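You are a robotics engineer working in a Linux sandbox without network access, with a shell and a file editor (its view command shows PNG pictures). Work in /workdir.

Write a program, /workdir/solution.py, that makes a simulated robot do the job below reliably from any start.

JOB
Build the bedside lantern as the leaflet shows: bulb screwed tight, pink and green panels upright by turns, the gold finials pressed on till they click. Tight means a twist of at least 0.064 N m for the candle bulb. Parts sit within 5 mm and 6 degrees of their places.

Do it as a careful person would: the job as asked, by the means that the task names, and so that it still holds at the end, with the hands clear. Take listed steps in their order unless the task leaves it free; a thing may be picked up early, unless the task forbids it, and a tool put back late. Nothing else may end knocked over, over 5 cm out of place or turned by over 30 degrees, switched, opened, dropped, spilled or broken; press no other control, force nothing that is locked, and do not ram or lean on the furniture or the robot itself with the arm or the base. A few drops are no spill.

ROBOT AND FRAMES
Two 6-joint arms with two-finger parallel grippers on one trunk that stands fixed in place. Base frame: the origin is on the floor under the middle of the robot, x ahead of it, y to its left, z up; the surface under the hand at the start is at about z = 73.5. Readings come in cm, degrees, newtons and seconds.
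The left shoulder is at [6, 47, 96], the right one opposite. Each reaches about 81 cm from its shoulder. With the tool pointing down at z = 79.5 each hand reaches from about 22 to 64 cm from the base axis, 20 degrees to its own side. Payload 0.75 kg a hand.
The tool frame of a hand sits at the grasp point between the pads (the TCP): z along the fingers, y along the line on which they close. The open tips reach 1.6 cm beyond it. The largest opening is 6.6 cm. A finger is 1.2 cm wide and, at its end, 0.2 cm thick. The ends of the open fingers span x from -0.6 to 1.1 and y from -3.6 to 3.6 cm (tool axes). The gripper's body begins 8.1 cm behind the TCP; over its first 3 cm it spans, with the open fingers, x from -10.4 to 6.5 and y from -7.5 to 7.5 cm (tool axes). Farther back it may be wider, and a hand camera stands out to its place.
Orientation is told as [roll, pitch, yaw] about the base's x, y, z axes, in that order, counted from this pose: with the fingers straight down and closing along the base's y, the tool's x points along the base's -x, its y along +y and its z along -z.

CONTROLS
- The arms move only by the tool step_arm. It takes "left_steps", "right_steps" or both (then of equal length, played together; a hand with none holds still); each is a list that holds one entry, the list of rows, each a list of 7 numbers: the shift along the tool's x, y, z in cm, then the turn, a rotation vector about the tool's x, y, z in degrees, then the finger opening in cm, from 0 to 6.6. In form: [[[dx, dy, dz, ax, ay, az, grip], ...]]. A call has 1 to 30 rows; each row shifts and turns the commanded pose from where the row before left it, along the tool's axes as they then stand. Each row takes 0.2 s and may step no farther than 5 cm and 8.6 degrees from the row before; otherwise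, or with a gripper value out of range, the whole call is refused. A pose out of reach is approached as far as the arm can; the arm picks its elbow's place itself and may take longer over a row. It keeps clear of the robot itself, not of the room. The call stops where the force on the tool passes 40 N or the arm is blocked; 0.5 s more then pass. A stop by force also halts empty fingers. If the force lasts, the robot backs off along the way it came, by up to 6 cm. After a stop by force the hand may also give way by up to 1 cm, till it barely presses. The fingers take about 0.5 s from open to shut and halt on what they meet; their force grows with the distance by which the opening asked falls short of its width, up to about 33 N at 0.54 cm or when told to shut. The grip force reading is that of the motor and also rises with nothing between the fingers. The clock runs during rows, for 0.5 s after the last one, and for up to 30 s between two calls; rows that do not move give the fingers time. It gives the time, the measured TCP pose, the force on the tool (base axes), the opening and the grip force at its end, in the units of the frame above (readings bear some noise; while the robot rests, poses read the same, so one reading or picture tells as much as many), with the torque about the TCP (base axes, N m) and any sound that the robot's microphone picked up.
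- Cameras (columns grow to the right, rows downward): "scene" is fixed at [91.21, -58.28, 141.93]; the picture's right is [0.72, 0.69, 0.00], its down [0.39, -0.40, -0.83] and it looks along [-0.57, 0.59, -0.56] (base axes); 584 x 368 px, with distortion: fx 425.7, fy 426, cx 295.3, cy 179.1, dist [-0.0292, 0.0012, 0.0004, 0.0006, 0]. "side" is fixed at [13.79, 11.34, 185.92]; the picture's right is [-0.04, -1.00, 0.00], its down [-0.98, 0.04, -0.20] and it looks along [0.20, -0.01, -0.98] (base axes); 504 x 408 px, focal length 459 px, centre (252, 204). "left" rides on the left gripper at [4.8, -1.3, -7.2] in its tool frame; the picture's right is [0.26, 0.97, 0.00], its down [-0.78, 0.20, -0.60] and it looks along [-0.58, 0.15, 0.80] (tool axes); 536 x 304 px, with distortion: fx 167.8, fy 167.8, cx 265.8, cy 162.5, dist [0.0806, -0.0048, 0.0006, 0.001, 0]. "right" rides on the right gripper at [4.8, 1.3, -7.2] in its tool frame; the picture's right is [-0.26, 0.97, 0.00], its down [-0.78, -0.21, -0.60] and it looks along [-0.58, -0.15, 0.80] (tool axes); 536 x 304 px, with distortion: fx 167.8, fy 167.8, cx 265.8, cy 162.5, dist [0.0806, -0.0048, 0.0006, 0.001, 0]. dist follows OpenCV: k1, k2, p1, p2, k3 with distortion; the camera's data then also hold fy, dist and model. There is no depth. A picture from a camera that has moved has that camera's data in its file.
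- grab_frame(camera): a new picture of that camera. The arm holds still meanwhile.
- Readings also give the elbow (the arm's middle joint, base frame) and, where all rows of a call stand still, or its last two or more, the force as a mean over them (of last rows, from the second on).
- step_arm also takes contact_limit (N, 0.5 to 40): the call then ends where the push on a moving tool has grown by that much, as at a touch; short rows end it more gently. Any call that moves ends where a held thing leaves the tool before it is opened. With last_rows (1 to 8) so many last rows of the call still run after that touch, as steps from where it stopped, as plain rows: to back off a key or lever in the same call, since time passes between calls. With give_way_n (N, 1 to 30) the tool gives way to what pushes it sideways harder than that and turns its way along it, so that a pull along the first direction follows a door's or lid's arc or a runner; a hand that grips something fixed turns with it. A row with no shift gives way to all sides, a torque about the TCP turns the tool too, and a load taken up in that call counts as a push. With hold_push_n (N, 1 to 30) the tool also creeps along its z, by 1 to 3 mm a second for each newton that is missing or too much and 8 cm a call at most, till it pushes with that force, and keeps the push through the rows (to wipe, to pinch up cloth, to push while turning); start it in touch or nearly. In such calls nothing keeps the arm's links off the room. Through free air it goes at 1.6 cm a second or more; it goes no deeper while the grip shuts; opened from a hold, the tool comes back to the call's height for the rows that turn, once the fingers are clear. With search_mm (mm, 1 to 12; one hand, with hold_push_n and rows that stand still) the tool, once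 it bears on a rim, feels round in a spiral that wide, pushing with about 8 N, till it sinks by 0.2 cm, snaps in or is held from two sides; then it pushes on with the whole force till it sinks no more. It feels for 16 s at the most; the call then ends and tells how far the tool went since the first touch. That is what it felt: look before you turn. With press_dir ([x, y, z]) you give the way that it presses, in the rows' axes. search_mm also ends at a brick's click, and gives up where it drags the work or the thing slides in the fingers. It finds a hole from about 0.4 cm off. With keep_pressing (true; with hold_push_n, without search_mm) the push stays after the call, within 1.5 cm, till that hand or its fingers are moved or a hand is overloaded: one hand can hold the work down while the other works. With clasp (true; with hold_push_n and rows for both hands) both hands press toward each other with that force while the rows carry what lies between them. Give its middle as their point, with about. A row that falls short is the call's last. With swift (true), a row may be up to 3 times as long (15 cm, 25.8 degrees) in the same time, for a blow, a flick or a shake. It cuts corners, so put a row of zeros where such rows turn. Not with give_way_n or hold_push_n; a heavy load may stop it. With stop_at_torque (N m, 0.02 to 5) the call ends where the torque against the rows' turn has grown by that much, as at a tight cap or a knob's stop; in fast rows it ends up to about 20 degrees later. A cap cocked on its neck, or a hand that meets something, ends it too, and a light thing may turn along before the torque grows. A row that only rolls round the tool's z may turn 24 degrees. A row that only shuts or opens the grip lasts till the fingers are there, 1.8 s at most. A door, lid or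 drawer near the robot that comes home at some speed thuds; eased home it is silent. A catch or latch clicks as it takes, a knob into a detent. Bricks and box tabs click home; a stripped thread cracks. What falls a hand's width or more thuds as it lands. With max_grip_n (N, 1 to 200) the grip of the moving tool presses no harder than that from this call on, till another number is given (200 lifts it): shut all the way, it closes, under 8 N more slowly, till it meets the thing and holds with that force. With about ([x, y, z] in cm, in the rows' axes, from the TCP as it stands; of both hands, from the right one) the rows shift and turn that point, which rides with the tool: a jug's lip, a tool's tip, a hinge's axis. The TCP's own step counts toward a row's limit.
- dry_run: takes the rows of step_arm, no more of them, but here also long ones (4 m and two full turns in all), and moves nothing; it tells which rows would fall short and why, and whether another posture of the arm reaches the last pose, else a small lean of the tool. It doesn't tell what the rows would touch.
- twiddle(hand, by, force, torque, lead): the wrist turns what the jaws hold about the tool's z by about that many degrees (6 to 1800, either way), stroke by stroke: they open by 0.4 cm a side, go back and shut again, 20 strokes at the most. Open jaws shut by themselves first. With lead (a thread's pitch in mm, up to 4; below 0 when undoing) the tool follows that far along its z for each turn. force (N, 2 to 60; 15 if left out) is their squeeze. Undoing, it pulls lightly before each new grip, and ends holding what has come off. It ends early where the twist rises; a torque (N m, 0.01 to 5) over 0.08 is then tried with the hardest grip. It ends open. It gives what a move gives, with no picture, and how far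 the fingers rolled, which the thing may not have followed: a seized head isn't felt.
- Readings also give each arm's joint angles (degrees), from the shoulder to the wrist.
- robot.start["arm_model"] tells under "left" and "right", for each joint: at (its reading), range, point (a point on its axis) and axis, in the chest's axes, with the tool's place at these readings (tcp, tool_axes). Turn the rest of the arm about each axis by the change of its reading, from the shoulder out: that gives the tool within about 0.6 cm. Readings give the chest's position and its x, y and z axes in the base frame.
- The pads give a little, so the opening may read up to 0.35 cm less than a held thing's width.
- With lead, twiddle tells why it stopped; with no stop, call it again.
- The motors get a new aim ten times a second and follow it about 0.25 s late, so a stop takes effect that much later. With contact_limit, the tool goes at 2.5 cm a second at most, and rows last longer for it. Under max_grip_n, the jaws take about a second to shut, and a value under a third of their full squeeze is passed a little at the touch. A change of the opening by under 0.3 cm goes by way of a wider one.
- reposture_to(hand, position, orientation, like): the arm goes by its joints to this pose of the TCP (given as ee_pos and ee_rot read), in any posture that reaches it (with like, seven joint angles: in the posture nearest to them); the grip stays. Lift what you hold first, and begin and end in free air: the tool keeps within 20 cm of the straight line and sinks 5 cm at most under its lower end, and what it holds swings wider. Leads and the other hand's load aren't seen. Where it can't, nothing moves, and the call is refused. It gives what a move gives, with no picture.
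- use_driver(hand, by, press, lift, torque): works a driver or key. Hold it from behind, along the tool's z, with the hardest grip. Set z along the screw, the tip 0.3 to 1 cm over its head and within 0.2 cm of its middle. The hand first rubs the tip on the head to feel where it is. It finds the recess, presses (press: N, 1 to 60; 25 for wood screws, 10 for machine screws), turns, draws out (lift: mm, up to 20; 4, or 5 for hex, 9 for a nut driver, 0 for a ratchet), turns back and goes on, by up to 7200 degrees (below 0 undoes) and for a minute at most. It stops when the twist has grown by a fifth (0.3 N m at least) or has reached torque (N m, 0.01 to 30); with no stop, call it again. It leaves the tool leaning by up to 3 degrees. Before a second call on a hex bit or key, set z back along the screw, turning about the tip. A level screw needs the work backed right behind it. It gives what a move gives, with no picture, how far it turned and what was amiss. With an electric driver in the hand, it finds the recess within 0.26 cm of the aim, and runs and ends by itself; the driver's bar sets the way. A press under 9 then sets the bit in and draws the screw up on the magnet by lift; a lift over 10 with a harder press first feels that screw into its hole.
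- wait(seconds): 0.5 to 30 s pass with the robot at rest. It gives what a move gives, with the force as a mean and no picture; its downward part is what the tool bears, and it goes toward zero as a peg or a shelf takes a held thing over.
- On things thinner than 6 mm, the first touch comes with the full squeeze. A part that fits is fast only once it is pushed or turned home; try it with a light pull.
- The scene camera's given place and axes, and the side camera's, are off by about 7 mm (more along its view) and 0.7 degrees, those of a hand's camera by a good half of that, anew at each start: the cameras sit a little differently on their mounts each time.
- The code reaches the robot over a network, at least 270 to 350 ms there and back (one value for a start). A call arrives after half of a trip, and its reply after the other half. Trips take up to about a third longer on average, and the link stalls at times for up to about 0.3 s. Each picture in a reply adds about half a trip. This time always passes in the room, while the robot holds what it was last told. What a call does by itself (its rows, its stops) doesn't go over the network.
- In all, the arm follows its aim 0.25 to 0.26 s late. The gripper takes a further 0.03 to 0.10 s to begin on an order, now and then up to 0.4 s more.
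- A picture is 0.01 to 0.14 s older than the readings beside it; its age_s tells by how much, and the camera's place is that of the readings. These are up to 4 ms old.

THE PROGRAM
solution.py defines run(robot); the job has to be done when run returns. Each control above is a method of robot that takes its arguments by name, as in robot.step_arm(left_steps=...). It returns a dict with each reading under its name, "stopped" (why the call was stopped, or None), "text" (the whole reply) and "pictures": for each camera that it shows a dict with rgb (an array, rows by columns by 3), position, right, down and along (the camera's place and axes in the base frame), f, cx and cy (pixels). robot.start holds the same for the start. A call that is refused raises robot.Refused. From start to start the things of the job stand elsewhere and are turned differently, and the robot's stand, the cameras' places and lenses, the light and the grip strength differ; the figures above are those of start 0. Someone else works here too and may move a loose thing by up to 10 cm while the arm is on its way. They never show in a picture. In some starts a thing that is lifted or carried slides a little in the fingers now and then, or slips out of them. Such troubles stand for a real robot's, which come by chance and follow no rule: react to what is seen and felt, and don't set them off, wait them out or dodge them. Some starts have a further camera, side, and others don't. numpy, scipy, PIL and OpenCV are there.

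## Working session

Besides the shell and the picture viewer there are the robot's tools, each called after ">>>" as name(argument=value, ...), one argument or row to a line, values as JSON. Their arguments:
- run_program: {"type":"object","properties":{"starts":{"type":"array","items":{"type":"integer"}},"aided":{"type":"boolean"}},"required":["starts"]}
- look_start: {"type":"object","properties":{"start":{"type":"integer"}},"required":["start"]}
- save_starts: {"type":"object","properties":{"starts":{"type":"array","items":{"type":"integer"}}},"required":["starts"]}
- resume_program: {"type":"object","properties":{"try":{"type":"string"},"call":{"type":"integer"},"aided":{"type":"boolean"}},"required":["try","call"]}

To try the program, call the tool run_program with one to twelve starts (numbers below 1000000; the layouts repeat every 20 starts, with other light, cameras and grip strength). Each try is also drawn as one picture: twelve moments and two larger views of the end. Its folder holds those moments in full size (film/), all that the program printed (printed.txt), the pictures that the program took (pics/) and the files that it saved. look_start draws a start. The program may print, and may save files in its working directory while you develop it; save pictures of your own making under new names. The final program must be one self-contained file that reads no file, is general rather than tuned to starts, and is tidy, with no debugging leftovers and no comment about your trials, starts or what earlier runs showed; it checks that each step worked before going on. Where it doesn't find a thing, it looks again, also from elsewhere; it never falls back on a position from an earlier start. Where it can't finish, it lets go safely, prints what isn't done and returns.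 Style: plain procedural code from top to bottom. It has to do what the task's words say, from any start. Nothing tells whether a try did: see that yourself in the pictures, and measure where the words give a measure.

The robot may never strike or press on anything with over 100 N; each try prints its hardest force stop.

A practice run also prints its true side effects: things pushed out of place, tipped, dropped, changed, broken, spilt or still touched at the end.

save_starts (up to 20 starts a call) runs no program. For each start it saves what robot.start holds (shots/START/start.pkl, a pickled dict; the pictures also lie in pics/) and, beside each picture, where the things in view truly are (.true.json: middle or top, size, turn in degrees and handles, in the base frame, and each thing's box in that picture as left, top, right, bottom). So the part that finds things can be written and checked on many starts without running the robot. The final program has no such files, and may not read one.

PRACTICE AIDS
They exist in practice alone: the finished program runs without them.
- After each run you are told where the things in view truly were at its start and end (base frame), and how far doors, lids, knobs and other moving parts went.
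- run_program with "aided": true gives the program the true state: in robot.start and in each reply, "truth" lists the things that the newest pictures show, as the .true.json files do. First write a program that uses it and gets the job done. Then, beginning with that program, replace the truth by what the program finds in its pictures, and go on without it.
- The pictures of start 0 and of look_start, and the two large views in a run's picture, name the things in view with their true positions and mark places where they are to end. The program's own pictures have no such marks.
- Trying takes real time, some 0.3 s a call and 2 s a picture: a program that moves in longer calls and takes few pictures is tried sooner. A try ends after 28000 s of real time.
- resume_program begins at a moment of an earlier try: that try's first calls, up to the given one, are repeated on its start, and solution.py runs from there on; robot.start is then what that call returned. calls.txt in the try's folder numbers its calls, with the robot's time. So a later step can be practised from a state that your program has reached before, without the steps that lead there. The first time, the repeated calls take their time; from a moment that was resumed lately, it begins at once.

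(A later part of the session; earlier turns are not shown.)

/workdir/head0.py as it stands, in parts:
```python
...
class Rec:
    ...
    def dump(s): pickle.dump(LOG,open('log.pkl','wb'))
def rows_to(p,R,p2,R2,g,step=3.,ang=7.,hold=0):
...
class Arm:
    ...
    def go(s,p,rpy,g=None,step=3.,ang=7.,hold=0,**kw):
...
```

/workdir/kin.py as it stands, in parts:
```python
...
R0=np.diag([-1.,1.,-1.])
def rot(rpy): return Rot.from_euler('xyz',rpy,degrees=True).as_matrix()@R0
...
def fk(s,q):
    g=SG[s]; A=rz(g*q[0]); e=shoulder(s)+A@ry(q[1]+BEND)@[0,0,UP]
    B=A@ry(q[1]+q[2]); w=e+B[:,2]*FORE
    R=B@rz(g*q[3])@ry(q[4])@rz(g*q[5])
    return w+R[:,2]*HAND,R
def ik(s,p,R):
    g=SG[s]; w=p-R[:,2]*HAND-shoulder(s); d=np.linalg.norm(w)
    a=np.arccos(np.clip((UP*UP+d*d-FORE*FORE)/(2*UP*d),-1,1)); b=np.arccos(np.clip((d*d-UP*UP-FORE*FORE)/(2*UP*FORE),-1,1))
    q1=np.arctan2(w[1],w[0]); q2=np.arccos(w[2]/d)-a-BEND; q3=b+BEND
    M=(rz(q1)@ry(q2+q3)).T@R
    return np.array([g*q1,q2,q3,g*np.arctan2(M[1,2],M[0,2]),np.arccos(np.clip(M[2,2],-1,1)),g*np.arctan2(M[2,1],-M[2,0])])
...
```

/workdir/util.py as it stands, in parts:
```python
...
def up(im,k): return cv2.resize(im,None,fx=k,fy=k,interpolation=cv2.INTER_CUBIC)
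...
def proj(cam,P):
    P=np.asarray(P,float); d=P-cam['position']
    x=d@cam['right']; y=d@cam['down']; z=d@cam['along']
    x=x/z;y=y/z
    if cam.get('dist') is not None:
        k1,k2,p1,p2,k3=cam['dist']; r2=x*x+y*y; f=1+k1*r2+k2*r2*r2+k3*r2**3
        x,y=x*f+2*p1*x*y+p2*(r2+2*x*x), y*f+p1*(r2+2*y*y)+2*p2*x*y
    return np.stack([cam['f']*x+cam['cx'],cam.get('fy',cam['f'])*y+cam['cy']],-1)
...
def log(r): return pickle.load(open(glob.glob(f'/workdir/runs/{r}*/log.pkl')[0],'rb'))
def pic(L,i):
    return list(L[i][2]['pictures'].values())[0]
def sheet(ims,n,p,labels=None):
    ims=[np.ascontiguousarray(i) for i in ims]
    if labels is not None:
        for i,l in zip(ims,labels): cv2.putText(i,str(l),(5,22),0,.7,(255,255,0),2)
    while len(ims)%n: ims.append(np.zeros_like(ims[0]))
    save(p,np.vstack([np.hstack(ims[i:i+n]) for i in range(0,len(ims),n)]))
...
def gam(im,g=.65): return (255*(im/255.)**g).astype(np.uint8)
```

View /workdir/v/a.png

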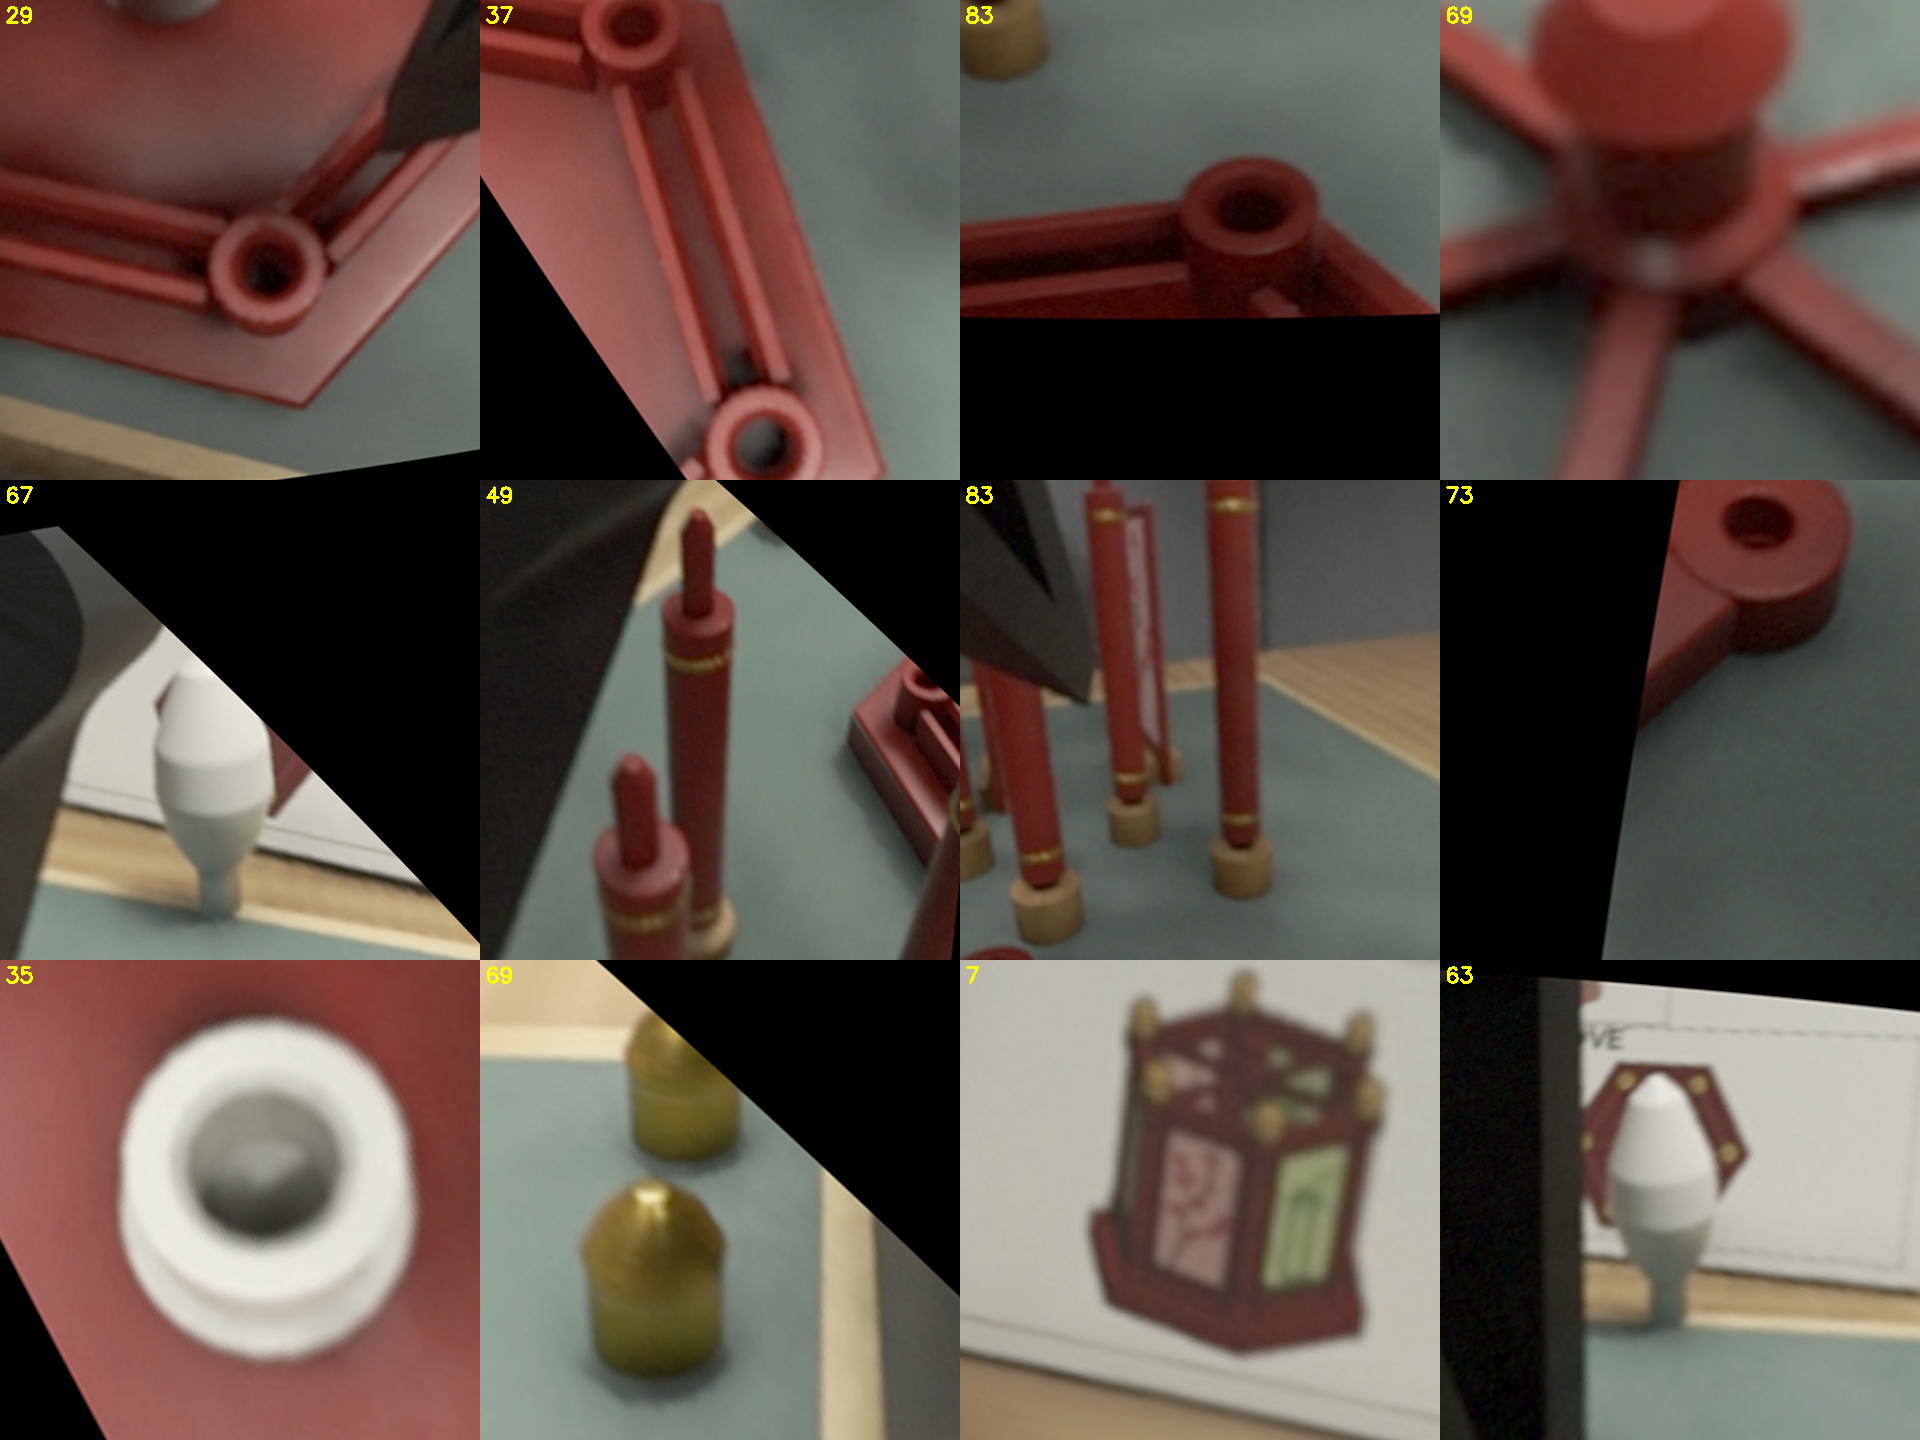

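```bash
cd /workdir; cat > geo.py <<'E'
from util import *; from kin import *
from scipy.optimize import least_squares
from scipy.ndimage import map_coordinates
np.set_printoptions(precision=2,suppress=True,linewidth=170)
def moved(cam,x):
    R=Rot.from_rotvec(np.radians(x[3:6])).as_matrix(); c=dict(cam)
    c['position']=cam['position']+x[:3]
    for k in('right','down','along'): c[k]=R@cam[k]
    return c
def seg(a,b,n):
    a,b=np.array(a,float),np.array(b,float); t=(np.arange(n)+.5)/n
    return a+t[:,None]*(b-a),np.tile((b-a)/np.linalg.norm(b-a),(n,1))
def circ(c,r,n):
    a=np.arange(n)*2*np.pi/n; return np.array(c)+r*np.stack([np.cos(a),np.sin(a),0*a],1),np.stack([-np.sin(a),np.cos(a),0*a],1)
def normals(cam,P,T):
    u=proj(cam,P); t=proj(cam,P+.01*T)-u; t/=np.linalg.norm(t,axis=1,keepdims=True)+1e-12
    return u,np.stack([t[:,1],-t[:,0]],1)
def profile(F,u,n,s):
    q=u[:,None]+s[None,:,None]*n[:,None]
    return map_coordinates(F,[q[...,1],q[...,0]],order=1,mode='nearest')
def find(F,u,n,r):
    s=np.arange(-r-.75,r+.76,.25); p=profile(F,u,n,s); g=p[:,:-6]-p[:,6:]; s=s[3:-3]
    k=np.argmax(g*np.exp(-(s/(1.5*r))**2),1); k=np.clip(k,1,len(s)-2); i=np.arange(len(u))
    lo=np.clip(k-3,0,len(s)-1);hi=np.clip(k+3,0,len(s)-1)
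    a,b,c=g[i,lo],g[i,k],g[i,hi]; d=np.clip(.5*(a-c)/np.minimum(a-2*b+c,-1e-6),-1,1)*.75
    return s[k]+d,b
def draw(cam,Ps,k=3,box=None,g=.65):
    im=gam(up(cam['rgb'],k),g).copy()
    for P,col in Ps:
        for u in proj(cam,P):
            if abs(u).max()<2000: cv2.circle(im,(int((u[0]+.5)*k*8-4),int((u[1]+.5)*k*8-4)),7,col,-1,cv2.LINE_AA,3)
    return im if box is None else im[box[1]*k:box[3]*k,box[0]*k:box[2]*k]
E
cat > g1.py <<'E'
from geo import *
L=log('003'); B=np.array([28.8,3.0,74.4]); Y=np.radians(-91)
def V(r,z,k): a=Y+k*np.pi/3; return B+[r*np.cos(a),r*np.sin(a),z]
def model(g):
    Ps=[]
    for k in range(6):
        Ps.append(seg(V(10.4,g['hp'],k),V(10.4,g['hp'],k+1),20)[0])
        Ps.append(circ(V(g['Rs'],g['hs'],k),g['ro'],16)[0])
    Ps.append(circ(B+[0,0,5.4],g['rh'],24)[0])
    return np.vstack(Ps)
g=dict(hp=1.8,Rs=8.,hs=3.2,ro=1.05,rh=1.35)
ids=[13,15,17,19,21,23,25,29,33]
sheet([draw(pic(L,i),[(model(g),(0,255,0))],2,(120,0,400,200)) for i in ids],3,'v/a.png',ids)
E
python3 g1.py
```

```text
(no output)
```

View /workdir/v/a.png

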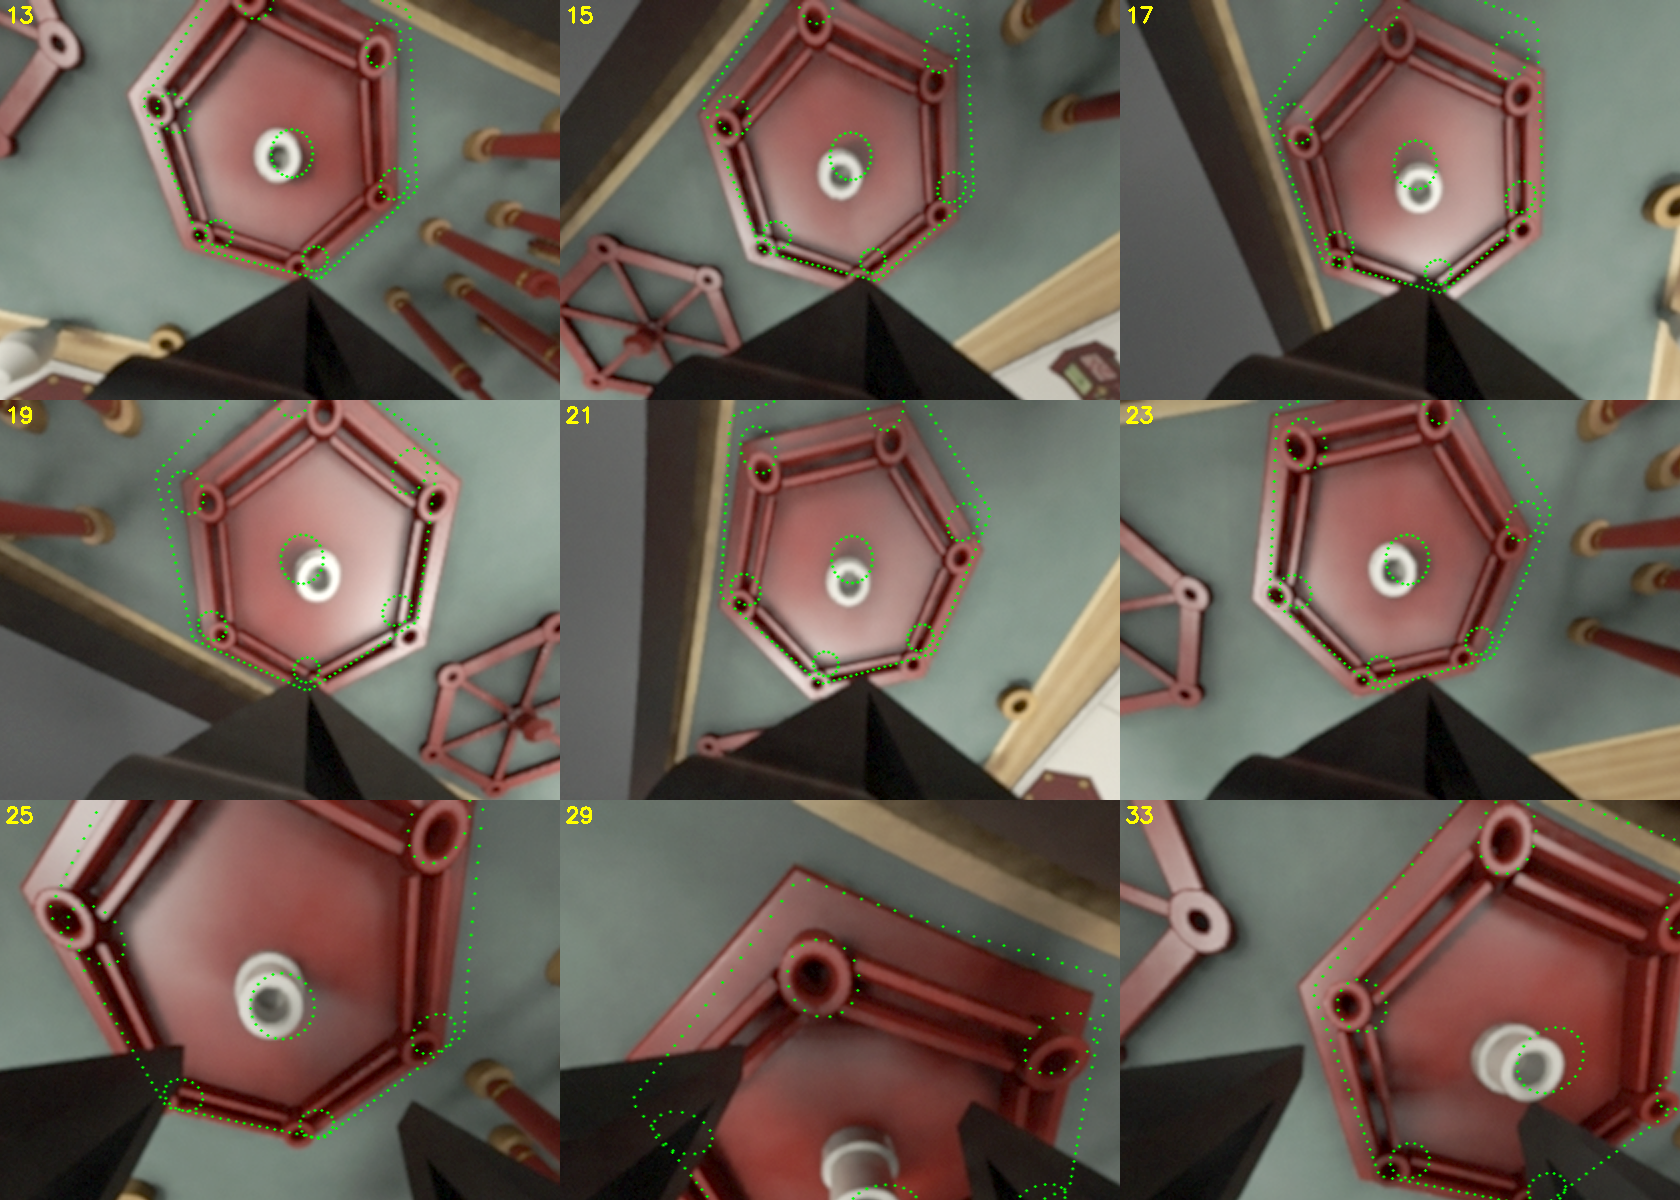

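```bash
cd /workdir; cat > g1.py <<'E'
from geo import *
L=log('003'); B=np.array([28.8,3.0,74.4]); Y=np.radians(-91)
def V(r,z,k): a=Y+k*np.pi/3; return B+[r*np.cos(a),r*np.sin(a),z]
def model(g,C,full):
    out=[]
    for k in range(6):
        a=Y+(k+.5)*np.pi/3; d=(C-B)[:2]@[np.cos(a),np.sin(a)]
        z=g['hp'] if d<9 else 0
        P,T=seg(V(10.4,z,k),V(10.4,z,k+1),24)
        ok=np.ones(24,bool)
        if d<9:
            ok&=(9-d)/(C[2]-B[2])*1.0<1.0
            ok&=((9-d)/(C[2]-B[2])<.55)|(abs(np.arange(24)-11.5)<6)
        out.append((P,T,0,ok))
        if full:
            P,T=circ(V(g['Rs'],g['hs'],k),g['ro'],20); 
            v=(C-P); v/=np.linalg.norm(v,axis=1,keepdims=True)
            out.append((P,T,1,v[:,2]>.7))
            P,T=circ(V(g['Rs'],g['hs'],k),g['ri'],16); out.append((P,-T,1,np.full(16,v[:,2].mean()>.7)))
    if full:
        P,T=circ(B+[0,0,5.4],g['rh'],32); out.append((P,T,1,np.ones(32,bool)))
        P,T=circ(B+[0,0,5.4],g['rhi'],24); out.append((P,-T,1,np.ones(24,bool)))
    return np.vstack([o[0] for o in out]),np.vstack([o[1] for o in out]),np.concatenate([np.full(len(o[0]),o[2]) for o in out]),np.concatenate([o[3] for o in out])
g=dict(hp=1.8,Rs=8.,hs=3.2,ro=1.0,ri=.65,rh=1.25,rhi=.8)
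ids=[11,13,15,17,19,21,23,25,27,29,31,33,35,37,41,45]
cams=[pic(L,i) for i in ids]; X=np.zeros((len(ids),6))
def meas(cam,x,g,r,full):
    c=moved(cam,x); P,T,kind,ok=model(g,c['position'],full); u,n=normals(c,P,T); n=-n
    f=cam['rgb'].astype(float); F=[np.clip((f[...,0]-f[...,1])/(f.sum(2)+30)*400,-12,25)*2,f[...,0]]
    dark=cv2.dilate(((f.max(2)<30)&(np.arange(304)[:,None]>110)).astype(np.uint8),np.ones((7,7)))
    s0,b0=find(F[0],u,n,r); s1,b1=find(F[1],u,n,min(r,2)); s=np.where(kind==0,s0,s1); b=np.where(kind==0,b0,b1)
    ok=ok&(b>8)&(u[:,0]>2)&(u[:,0]<533)&(u[:,1]>2)&(u[:,1]<301)&(((P-c['position'])@c['along'])>2)
    ok&=dark[np.clip(u[:,1],0,303).astype(int),np.clip(u[:,0],0,535).astype(int)]==0
    return ok,(u+s[:,None]*n)[ok],n[ok],c['position']
def res(cam,x,g,m,full):
    ok,q,n,C=m; P=model(g,C,full)[0][ok]; return ((proj(moved(cam,x),P)-q)*n).sum(1)
pr=np.array([1,1,1,.3,.3,.3])
for j,cam in enumerate(cams):
    for r in (18,14,9,6,4,3):
        m=meas(cam,X[j],g,r,False)
        X[j]=least_squares(lambda x:np.r_[res(cam,x,g,m,False),x*pr*r/2],X[j],loss='soft_l1',f_scale=r/6).x
keys=list(g)
for r in (3,3,2,2,2):
    M=[meas(c,x,g,r,True) for c,x in zip(cams,X)]
    def F(v):
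        gg=dict(zip(keys,v)); xs=v[len(keys):].reshape(-1,6)
        return np.concatenate([np.r_[res(c,x,gg,m,True),x*pr*.3] for c,x,m in zip(cams,xs,M)])
    sol=least_squares(F,np.r_[[g[k] for k in keys],X.ravel()],loss='soft_l1',f_scale=.3,max_nfev=8); v=sol.x
    g=dict(zip(keys,v)); X=v[len(keys):].reshape(-1,6); print({k:round(float(g[k]),3) for k in g},np.median(abs(sol.fun)))
for i,x,m in zip(ids,X,M): print(i,x,m[0].sum(),L[i-1][2]['left_joint angles'])
pickle.dump((ids,X,g),open('g1.pkl','wb'))
sel=[1,3,7,9,12,13]
sheet([draw(moved(cams[j],X[j]),[(model(g,M[j][3],True)[0][M[j][0]],(0,255,0))],2,(120,0,400,200)) for j in sel],3,'v/a.png',[ids[j] for j in sel])
E
time python3 g1.py
```

```text
{'hp': 1.859, 'Rs': 7.948, 'hs': 3.683, 'ro': 0.945, 'ri': 0.547, 'rh': 1.31, 'rhi': 0.74} 0.2711384174841771
{'hp': 1.957, 'Rs': 7.929, 'hs': 3.971, 'ro': 0.926, 'ri': 0.546, 'rh': 1.317, 'rhi': 0.737} 0.21024572605854458
{'hp': 1.953, 'Rs': 7.922, 'hs': 4.001, 'ro': 0.926, 'ri': 0.555, 'rh': 1.315, 'rhi': 0.74} 0.21382664298944332
{'hp': 1.947, 'Rs': 7.919, 'hs': 4.007, 'ro': 0.927, 'ri': 0.557, 'rh': 1.315, 'rhi': 0.742} 0.21629715241569356
{'hp': 1.947, 'Rs': 7.919, 'hs': 4.008, 'ro': 0.927, 'ri': 0.557, 'rh': 1.315, 'rhi': 0.739} 0.21574619888466554
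11 [ 0.44 -0.07 -0.53  0.88  1.94  4.23] 188 [52.2, 23.4, 0.0, 72.1, -0.8, 85.1, 51.7]
13 [ 0.48 -0.03 -0.39  1.77  1.94  3.88] 302 [57.2, 35.7, 0.0, 54.7, 6.2, 94.0, 57.1]
15 [ 0.16  0.23 -0.32  2.14  1.3   4.05] 322 [62.4, 45.7, 0.0, 36.4, -0.1, 106.1, 2.7]
17 [ 0.15  0.69 -0.33  1.86  0.58  4.37] 302 [67.7, 39.2, 0.0, 50.9, -6.6, 96.5, -52.3]
19 [ 0.53  0.9  -0.52  1.41  0.54  4.53] 322 [69.2, 27.0, 0.0, 71.3, -8.4, 81.8, -99.3]
21 [ 0.08  0.4  -0.32  2.13  0.82  4.28] 340 [65.8, 43.4, 0.0, 40.8, -4.3, 103.4, -25.5]
23 [ 0.3   0.06 -0.31  2.07  1.56  3.95] 315 [59.5, 44.3, 0.0, 41.8, 3.3, 102.6, 29.5]
25 [ 0.49 -0.19 -0.31  1.58  1.59  4.31] 207 [62.2, 34.4, 0.0, 75.7, -0.3, 71.4, 62.2]
27 [ 0.38 -0.16 -0.28  1.43  1.65  4.25] 196 [60.0, 44.0, 0.0, 60.6, -0.4, 75.8, 60.2]
29 [ 0.61 -0.19 -0.21  1.64  1.72  4.52] 141 [69.1, 40.6, 0.0, 77.1, -0.5, 64.1, 69.0]
31 [ 0.07  0.23 -0.23 -0.16  0.66  3.68] 92 [58.4, 55.1, 0.0, 44.6, -0.5, 80.6, 58.7]
33 [ 0.33 -0.05 -0.18  2.29  1.71  3.64] 272 [59.6, 56.3, 0.0, 39.9, 12.0, 91.7, 58.9]
35 [ 0.37 -0.22 -0.25  1.52  1.53  4.36] 157 [59.2, 42.9, 0.0, 67.2, -0.1, 71.5, 58.8]
37 [ 0.2  -0.29 -0.25  1.48  1.49  4.19] 122 [53.5, 54.2, 0.0, 46.9, -0.3, 79.2, 53.6]
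41 [ 0.22 -0.76 -0.02  2.12  1.57  4.33] 151 [46.1, 12.6, 0.0, 96.3, -0.3, 72.1, 46.1]
45 [ 0.42 -0.93  0.05  2.55  1.85  4.42] 200 [48.3, 4.9, 0.0, 106.0, -0.2, 69.9, 48.0]
real	0m26.568s
user	0m29.256s
sys	0m0.132s
```

View /workdir/v/a.png

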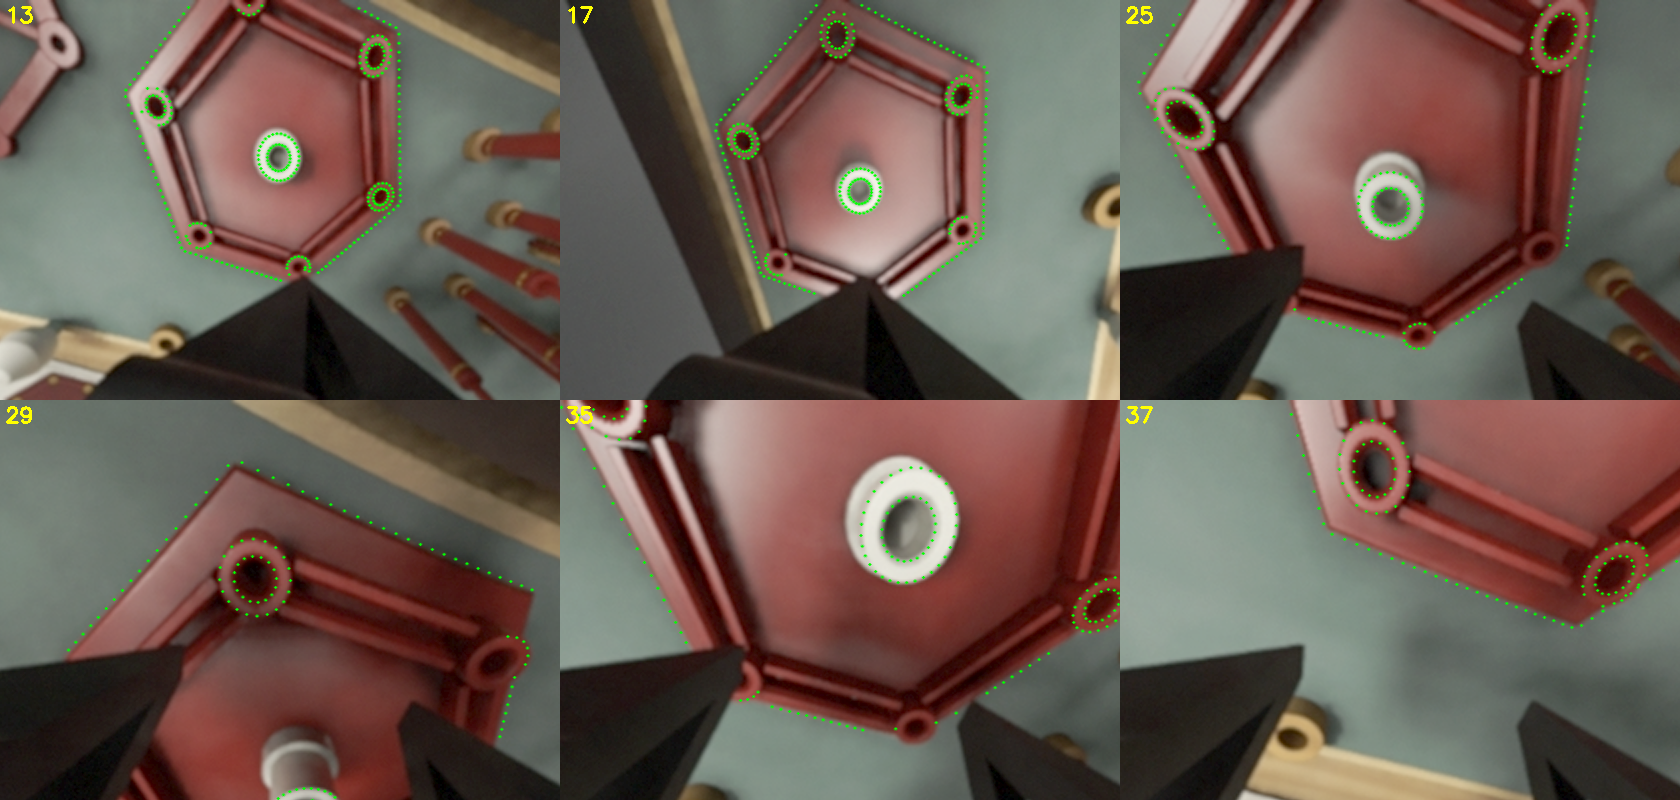

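```bash
cd /workdir
cat > fr.py <<'E'
from geo import *
import sys
def track(L,s):
    o=L[0][2]; p=np.array(o[s+'_ee_pos']); R=rot(o[s+'_ee_rot']); out=[]
    for n,k,o in L:
        if n=='step_arm' and s+'_steps' in k:
            for r in k[s+'_steps'][0]: p=p+R@r[:3]; R=R@Rot.from_rotvec(np.radians(r[3:6])).as_matrix()
            out.append((ik(s,p,R),ik(s,np.array(o[s+'_ee_pos']),rot(o[s+'_ee_rot']))))
    return np.degrees(np.array(out))
if __name__=='__main__':
    L=log('003'); T=track(L,'right')
    for i in range(1,len(T)): print(i,T[i,0].round(0),'dc',T[i,0]-T[i-1,0],'e',T[i,1]-T[i,0])
E
python3 fr.py
```

```text
1 [ 52.   0. 101.  -0.  79.  52.] dc [ 16.53  11.44 -12.68  -0.     1.24  16.53] e [-0.17 -1.35  1.84  0.22 -1.08 -0.31]
2 [ 52.   7. 113.  -0.  60.  52.] dc [  0.     6.67  11.94  -0.   -18.62   0.  ] e [-0.16 -0.87 -0.24  0.1   0.03 -0.21]
3 [ 52.  14. 117.  -0.  49.  52.] dc [  0.     6.73   4.24  -0.   -10.98  -0.  ] e [-0.17 -0.6  -0.86  0.12  0.38 -0.25]
4 [ 51.  18. 110.  -0.  51.  -9.] dc [ -0.5    4.15  -6.66   0.     2.51 -60.5 ] e [-0.04 -0.81  0.68  0.2  -0.25 -0.07]
5 [ 55.  17. 111.  -0.  51. -45.] dc [  3.3   -0.6    0.98  -0.    -0.38 -36.7 ] e [-0.16 -0.21 -0.29  0.19  0.08 -0.18]
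6 [ 57.  16. 124.  -0.  41.  57.] dc [  2.63  -1.86  12.42  -0.   -10.56 102.63] e [-0.24  0.39  0.07  0.08 -0.54 -0.31]
7 [ 30.  15. 121.  -0.  44.  30.] dc [-27.73  -0.6   -3.24   0.     3.84 -27.73] e [ 0.05 -0.38  0.57  0.79 -0.85 -0.32]
8 [ 23.  18. 126.  -0.  37.  23.] dc [-6.11  2.56  4.99  0.   -7.55 -6.11] e [ 0.16 -1.02 -0.11  1.06  0.09 -0.58]
9 [ 28.   8. 111.  -0.  60.  28.] dc [  4.55  -9.34 -14.17  -0.    23.51   4.55] e [-0.44  0.34  1.31  0.9  -1.03 -0.8 ]
10 [47. 41. 69. -0. 69. -3.] dc [ 18.57  33.13 -42.1   -0.     8.97 -31.43] e [-0.21 -1.21  1.7   0.33 -0.57 -0.12]
11 [53. 41. 61. -0. 77.  3.] dc [ 6.8   0.13 -8.22 -0.    8.09  6.8 ] e [ 0.06 -0.6   0.96  0.29 -0.68 -0.31]
12 [64. 31. 86.  5. 34. -9.] dc [ 10.87 -10.66  24.59   5.21 -43.7  -12.69] e [ 0.09  1.12 -0.44 -0.54  0.27  0.41]
13 [ 60.  38.  86.  43.  16. -53.] dc [ -4.71   7.17   0.46  37.8  -17.63 -43.61] e [ 0.04 -0.32 -0.01 -0.49  0.33 -0.28]
14 [  58.   40.   95.  135.   20. -145.] dc [ -1.08   2.44   9.13  91.82   4.31 -92.18] e [ 0.12 -0.49 -0.92 -1.55 -0.9   1.12]
15 [59. 26. 76.  0. 57. -1.] dc [   0.67  -14.22  -19.   -134.46   37.11  144.1 ] e [ 0.03  0.76  0.76 -0.07 -0.62 -0.13]
16 [ 43.  -2. 114.   0.  68.  43.] dc [-16.59 -28.51  37.95  -0.36  10.55  43.55] e [ 0.08  0.32 -0.16  0.41 -0.77 -0.28]
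17 [53. 11. 97. -0. 72. 53.] dc [ 10.67  12.87 -16.94  -0.26   3.79  10.5 ] e [ 0.23 -1.28  1.46 -0.03 -0.86  0.09]
18 [53. 14. 94. -1. 72. 53.] dc [-0.29  3.75 -3.55 -0.65  0.52  0.13] e [ 0.32 -1.35  1.55  0.19 -0.89  0.2 ]
19 [54. 10. 99. -1. 71. 55.] dc [ 1.29 -3.93  4.96  0.28 -1.27  1.46] e [ 0.2   0.42 -0.09  0.03 -0.07  0.07]
20 [53. 12. 96.  0. 71. 53.] dc [-0.74  1.86 -3.11  0.84  0.04 -1.47] e [ 0.37 -1.13  1.14 -0.09 -0.15  0.33]
21 [53. 12. 97. -1. 72. 53.] dc [-0.29 -0.71  1.2  -0.87  0.86  0.07] e [ 0.25 -0.37 -0.13  0.35 -0.42 -0.01]
22 [ 54.   9. 100.   0.  71.  54.] dc [ 0.79 -2.06  2.75  1.02 -1.22  0.38] e [ 0.1   0.44 -0.01 -0.06 -0.27  0.07]
23 [53. 10. 99. -0. 70. 52.] dc [-0.6   0.17 -1.02 -0.43 -0.28 -1.25] e [ 0.25  0.1   0.77  0.35 -0.21  0.57]
24 [52. 14. 93.  1. 74. 50.] dc [-1.38  4.17 -5.97  0.75  3.94 -1.9 ] e [ 0.19 -1.2   1.49 -0.08 -1.15  0.56]
25 [53. 12. 95. -1. 73. 53.] dc [ 1.13 -1.44  2.38 -1.2  -1.08  2.36] e [-0.02  0.34  0.2   0.18 -0.44 -0.12]
26 [55.  9. 99. -0. 71. 56.] dc [ 2.07 -3.06  3.64  0.11 -2.1   2.95] e [-0.1   0.44  0.21  0.02 -0.3  -0.46]
27 [53. 10. 97. -0. 73. 53.] dc [-2.18  0.87 -1.4   0.4   1.79 -2.58] e [ 0.01 -0.48  1.29 -0.06 -0.78  0.05]
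28 [53. 15. 90. -1. 76. 53.] dc [-0.08  4.76 -7.   -0.89  3.06 -0.51] e [-0.01 -1.48  2.04  0.39 -1.3   0.07]
29 [53. 11. 96. -1. 73. 53.] dc [ 0.17 -4.04  5.96 -0.03 -2.7   0.05] e [-0.2   0.33  0.33  0.38 -0.4  -0.26]
30 [55. 14. 93. -0. 74. 56.] dc [ 1.87  2.96 -3.51  0.47  0.31  3.12] e [-0.1  -1.17  1.61 -0.07 -0.76 -0.23]
31 [54. 10. 98.  0. 71. 52.] dc [-1.28 -3.86  5.52  0.61 -2.89 -3.37] e [-0.07  0.37  0.01  0.01 -0.02  0.19]
32 [55. 13. 95. -0. 73. 54.] dc [ 1.17  3.42 -3.63 -0.29  1.75  1.71] e [-0.28 -1.35  1.91  0.22 -1.15 -0.54]
33 [53. 11. 97. -0. 72. 52.] dc [-1.76 -1.9   2.66 -0.16 -0.3  -1.68] e [-0.24  0.15  0.31  0.37 -0.51 -0.18]
34 [53.  9. 98. -1. 73. 53.] dc [-0.23 -2.6   1.06 -0.64  0.97  0.21] e [-0.06  0.24  0.27  0.46 -0.78 -0.46]
35 [54. 10. 98.  0. 71. 54.] dc [ 1.16  1.45  0.09  0.97 -2.04  1.16] e [-0.14 -1.14  0.43 -0.22 -0.1  -0.23]
36 [51. 10. 96.  1. 74. 50.] dc [-2.72 -0.61 -2.34  0.79  3.02 -3.59] e [ 0.07 -0.48  1.46  0.02 -0.97  0.25]
37 [53. 12. 96. -1. 73. 54.] dc [ 2.11  2.17 -0.25 -1.48 -1.17  3.86] e [-0.11 -1.44  1.43  0.52 -0.34 -0.6 ]
38 [56. 10. 99. -1. 71. 56.] dc [ 2.11 -1.72  3.61 -0.37 -2.45  1.55] e [-0.22  0.24  0.09  0.22 -0.08 -0.41]
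39 [53. 12. 96.  1. 72. 52.] dc [-2.77  1.36 -3.04  2.31  1.53 -4.11] e [-0.07 -1.09  1.31 -0.36 -0.86  0.12]
40 [57. 10. 98.  0. 72. 56.] dc [ 3.99 -1.58  1.52 -0.87 -0.06  4.79] e [-0.44  0.3   0.04  0.25 -0.43 -0.66]
41 [53. 11. 98. -1. 70. 53.] dc [-3.57  1.01  0.43 -0.91 -1.61 -3.76] e [-0.62 -0.57 -0.35  0.45  0.13 -0.43]
42 [54. 11. 98. -0. 71. 55.] dc [0.47 0.38 0.03 0.29 0.15 2.14] e [-0.4  -0.65 -0.29  0.08 -0.17 -0.35]
43 [53. 12. 96. -1. 73. 54.] dc [-0.29  0.72 -2.   -0.51  2.54 -0.96] e [-0.07 -0.96  0.93  0.19 -0.64  0.16]
44 [54.  9. 96.  0. 75. 55.] dc [ 0.18 -3.07 -0.07  0.76  1.67  0.77] e [-0.28  0.64  0.76  0.15 -0.85 -0.74]
45 [53. 12. 95.  1. 73. 52.] dc [-0.98  2.82 -0.95  0.51 -1.58 -2.41] e [-0.33 -0.94  1.03  0.06 -0.37 -0.19]
46 [ 53.  11. 100.  -1.  68.  53.] dc [ 0.07 -0.44  4.26 -1.22 -5.55  0.9 ] e [-0.3  -0.41 -0.63  0.14  0.27 -0.24]
```

```bash
cd /workdir; cat > ex3.py <<'E'
def run(robot):
    c=Rec(robot); L=Arm(c,'left'); R=Arm(c,'right')
    np.set_printoptions(precision=2,suppress=True,linewidth=170)
    def rep(tag):
        p,Q=L.meas(); print(tag,'t',c.last['time'],'q',np.degrees(ik('left',p,Q)),'e',np.degrees(ik('left',p,Q)-ik('left',L.p,L.R)),'dp',p-L.p,'F',c.last['left_contact_force'])
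    def jm(qs,hold=0,g=None):
        rows=[]
        if g is not None: L.g=g
        for q in qs:
            p,Q=fk('left',q); rows+=rows_to(L.p,L.R,p,Q,L.g,4.5,8); L.p,L.R=p,Q
        c('step_arm',left_steps=[rows+[[0,0,0,0,0,0,L.g]]*hold])
    try:
        R.go([25,-35,100],[0,0,0])
        o=c('reposture_to',hand='left',position=[36,6,96],orientation=[0,0,0]); L.p=np.array([36,6,96.]);L.R=R0; print(o['text']); rep('repost')
        c('wait',seconds=3); rep('wait')
        jm([ik('left',L.p,L.R)]); rep('zero')
        q0=ik('left',L.p,L.R); q=q0.copy(); d=np.radians([.1,.25,-.25,.15,.15,.15])
        for sg,n in ((1,8),(-1,12),(1,10)):
            for i in range(n): q=q+sg*d; jm([q]); rep('st%d'%sg)
            c('wait',seconds=4); rep('wait')
        for sg in (1,-1,1,-1):
            q=q+sg*12*d; jm([q]); rep('fast%d'%sg); jm([q]); rep('again')
        for sg in (1,-1,1,-1):
            qs=[q+sg*12*d*(i+1)/8 for i in range(8)]; q=qs[-1]; jm(qs); rep('slow%d'%sg); jm([q]); rep('again')
        for sg in (1,-1):
            jm([q+sg*12*d]); jm([q+sg*(-1)**(i//2)*d*a for i,a in enumerate([5,5,4.5,4.5,4,4,3.5,3.5,3,3,2.5,2.5,2,2,0])]); rep('dither')
        for g in (5,4,3,2,1,0.5,0,6.6):
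            jm([q],2,g); print(g,c.last['left_opening'],c.last['left_grasp_force']); L.pic()
        o=c('reposture_to',hand='left',position=[36,6,95],orientation=[0,0,0]); L.p=np.array([36,6,95.]);L.R=R0; rep('repost')
        o=c('reposture_to',hand='left',position=[36,30,100],orientation=[0,0,0]); L.p=np.array([36,30,100.]);L.R=R0; rep('repost')
        o=c('reposture_to',hand='left',position=[30,40,110],orientation=[0,0,0]); L.p=np.array([30,40,110.]);L.R=R0; rep('repost')
        R.go([33,-3,97],[0,0,0])
        for g in (5,4,3,2,1,0.5,0,6.6):
            R.go(R.p,R.R,g,hold=2); R.pic()
    finally: c.dump()
E
cat kin.py head0.py ex3.py > solution.py
```

```text
(no output)
```

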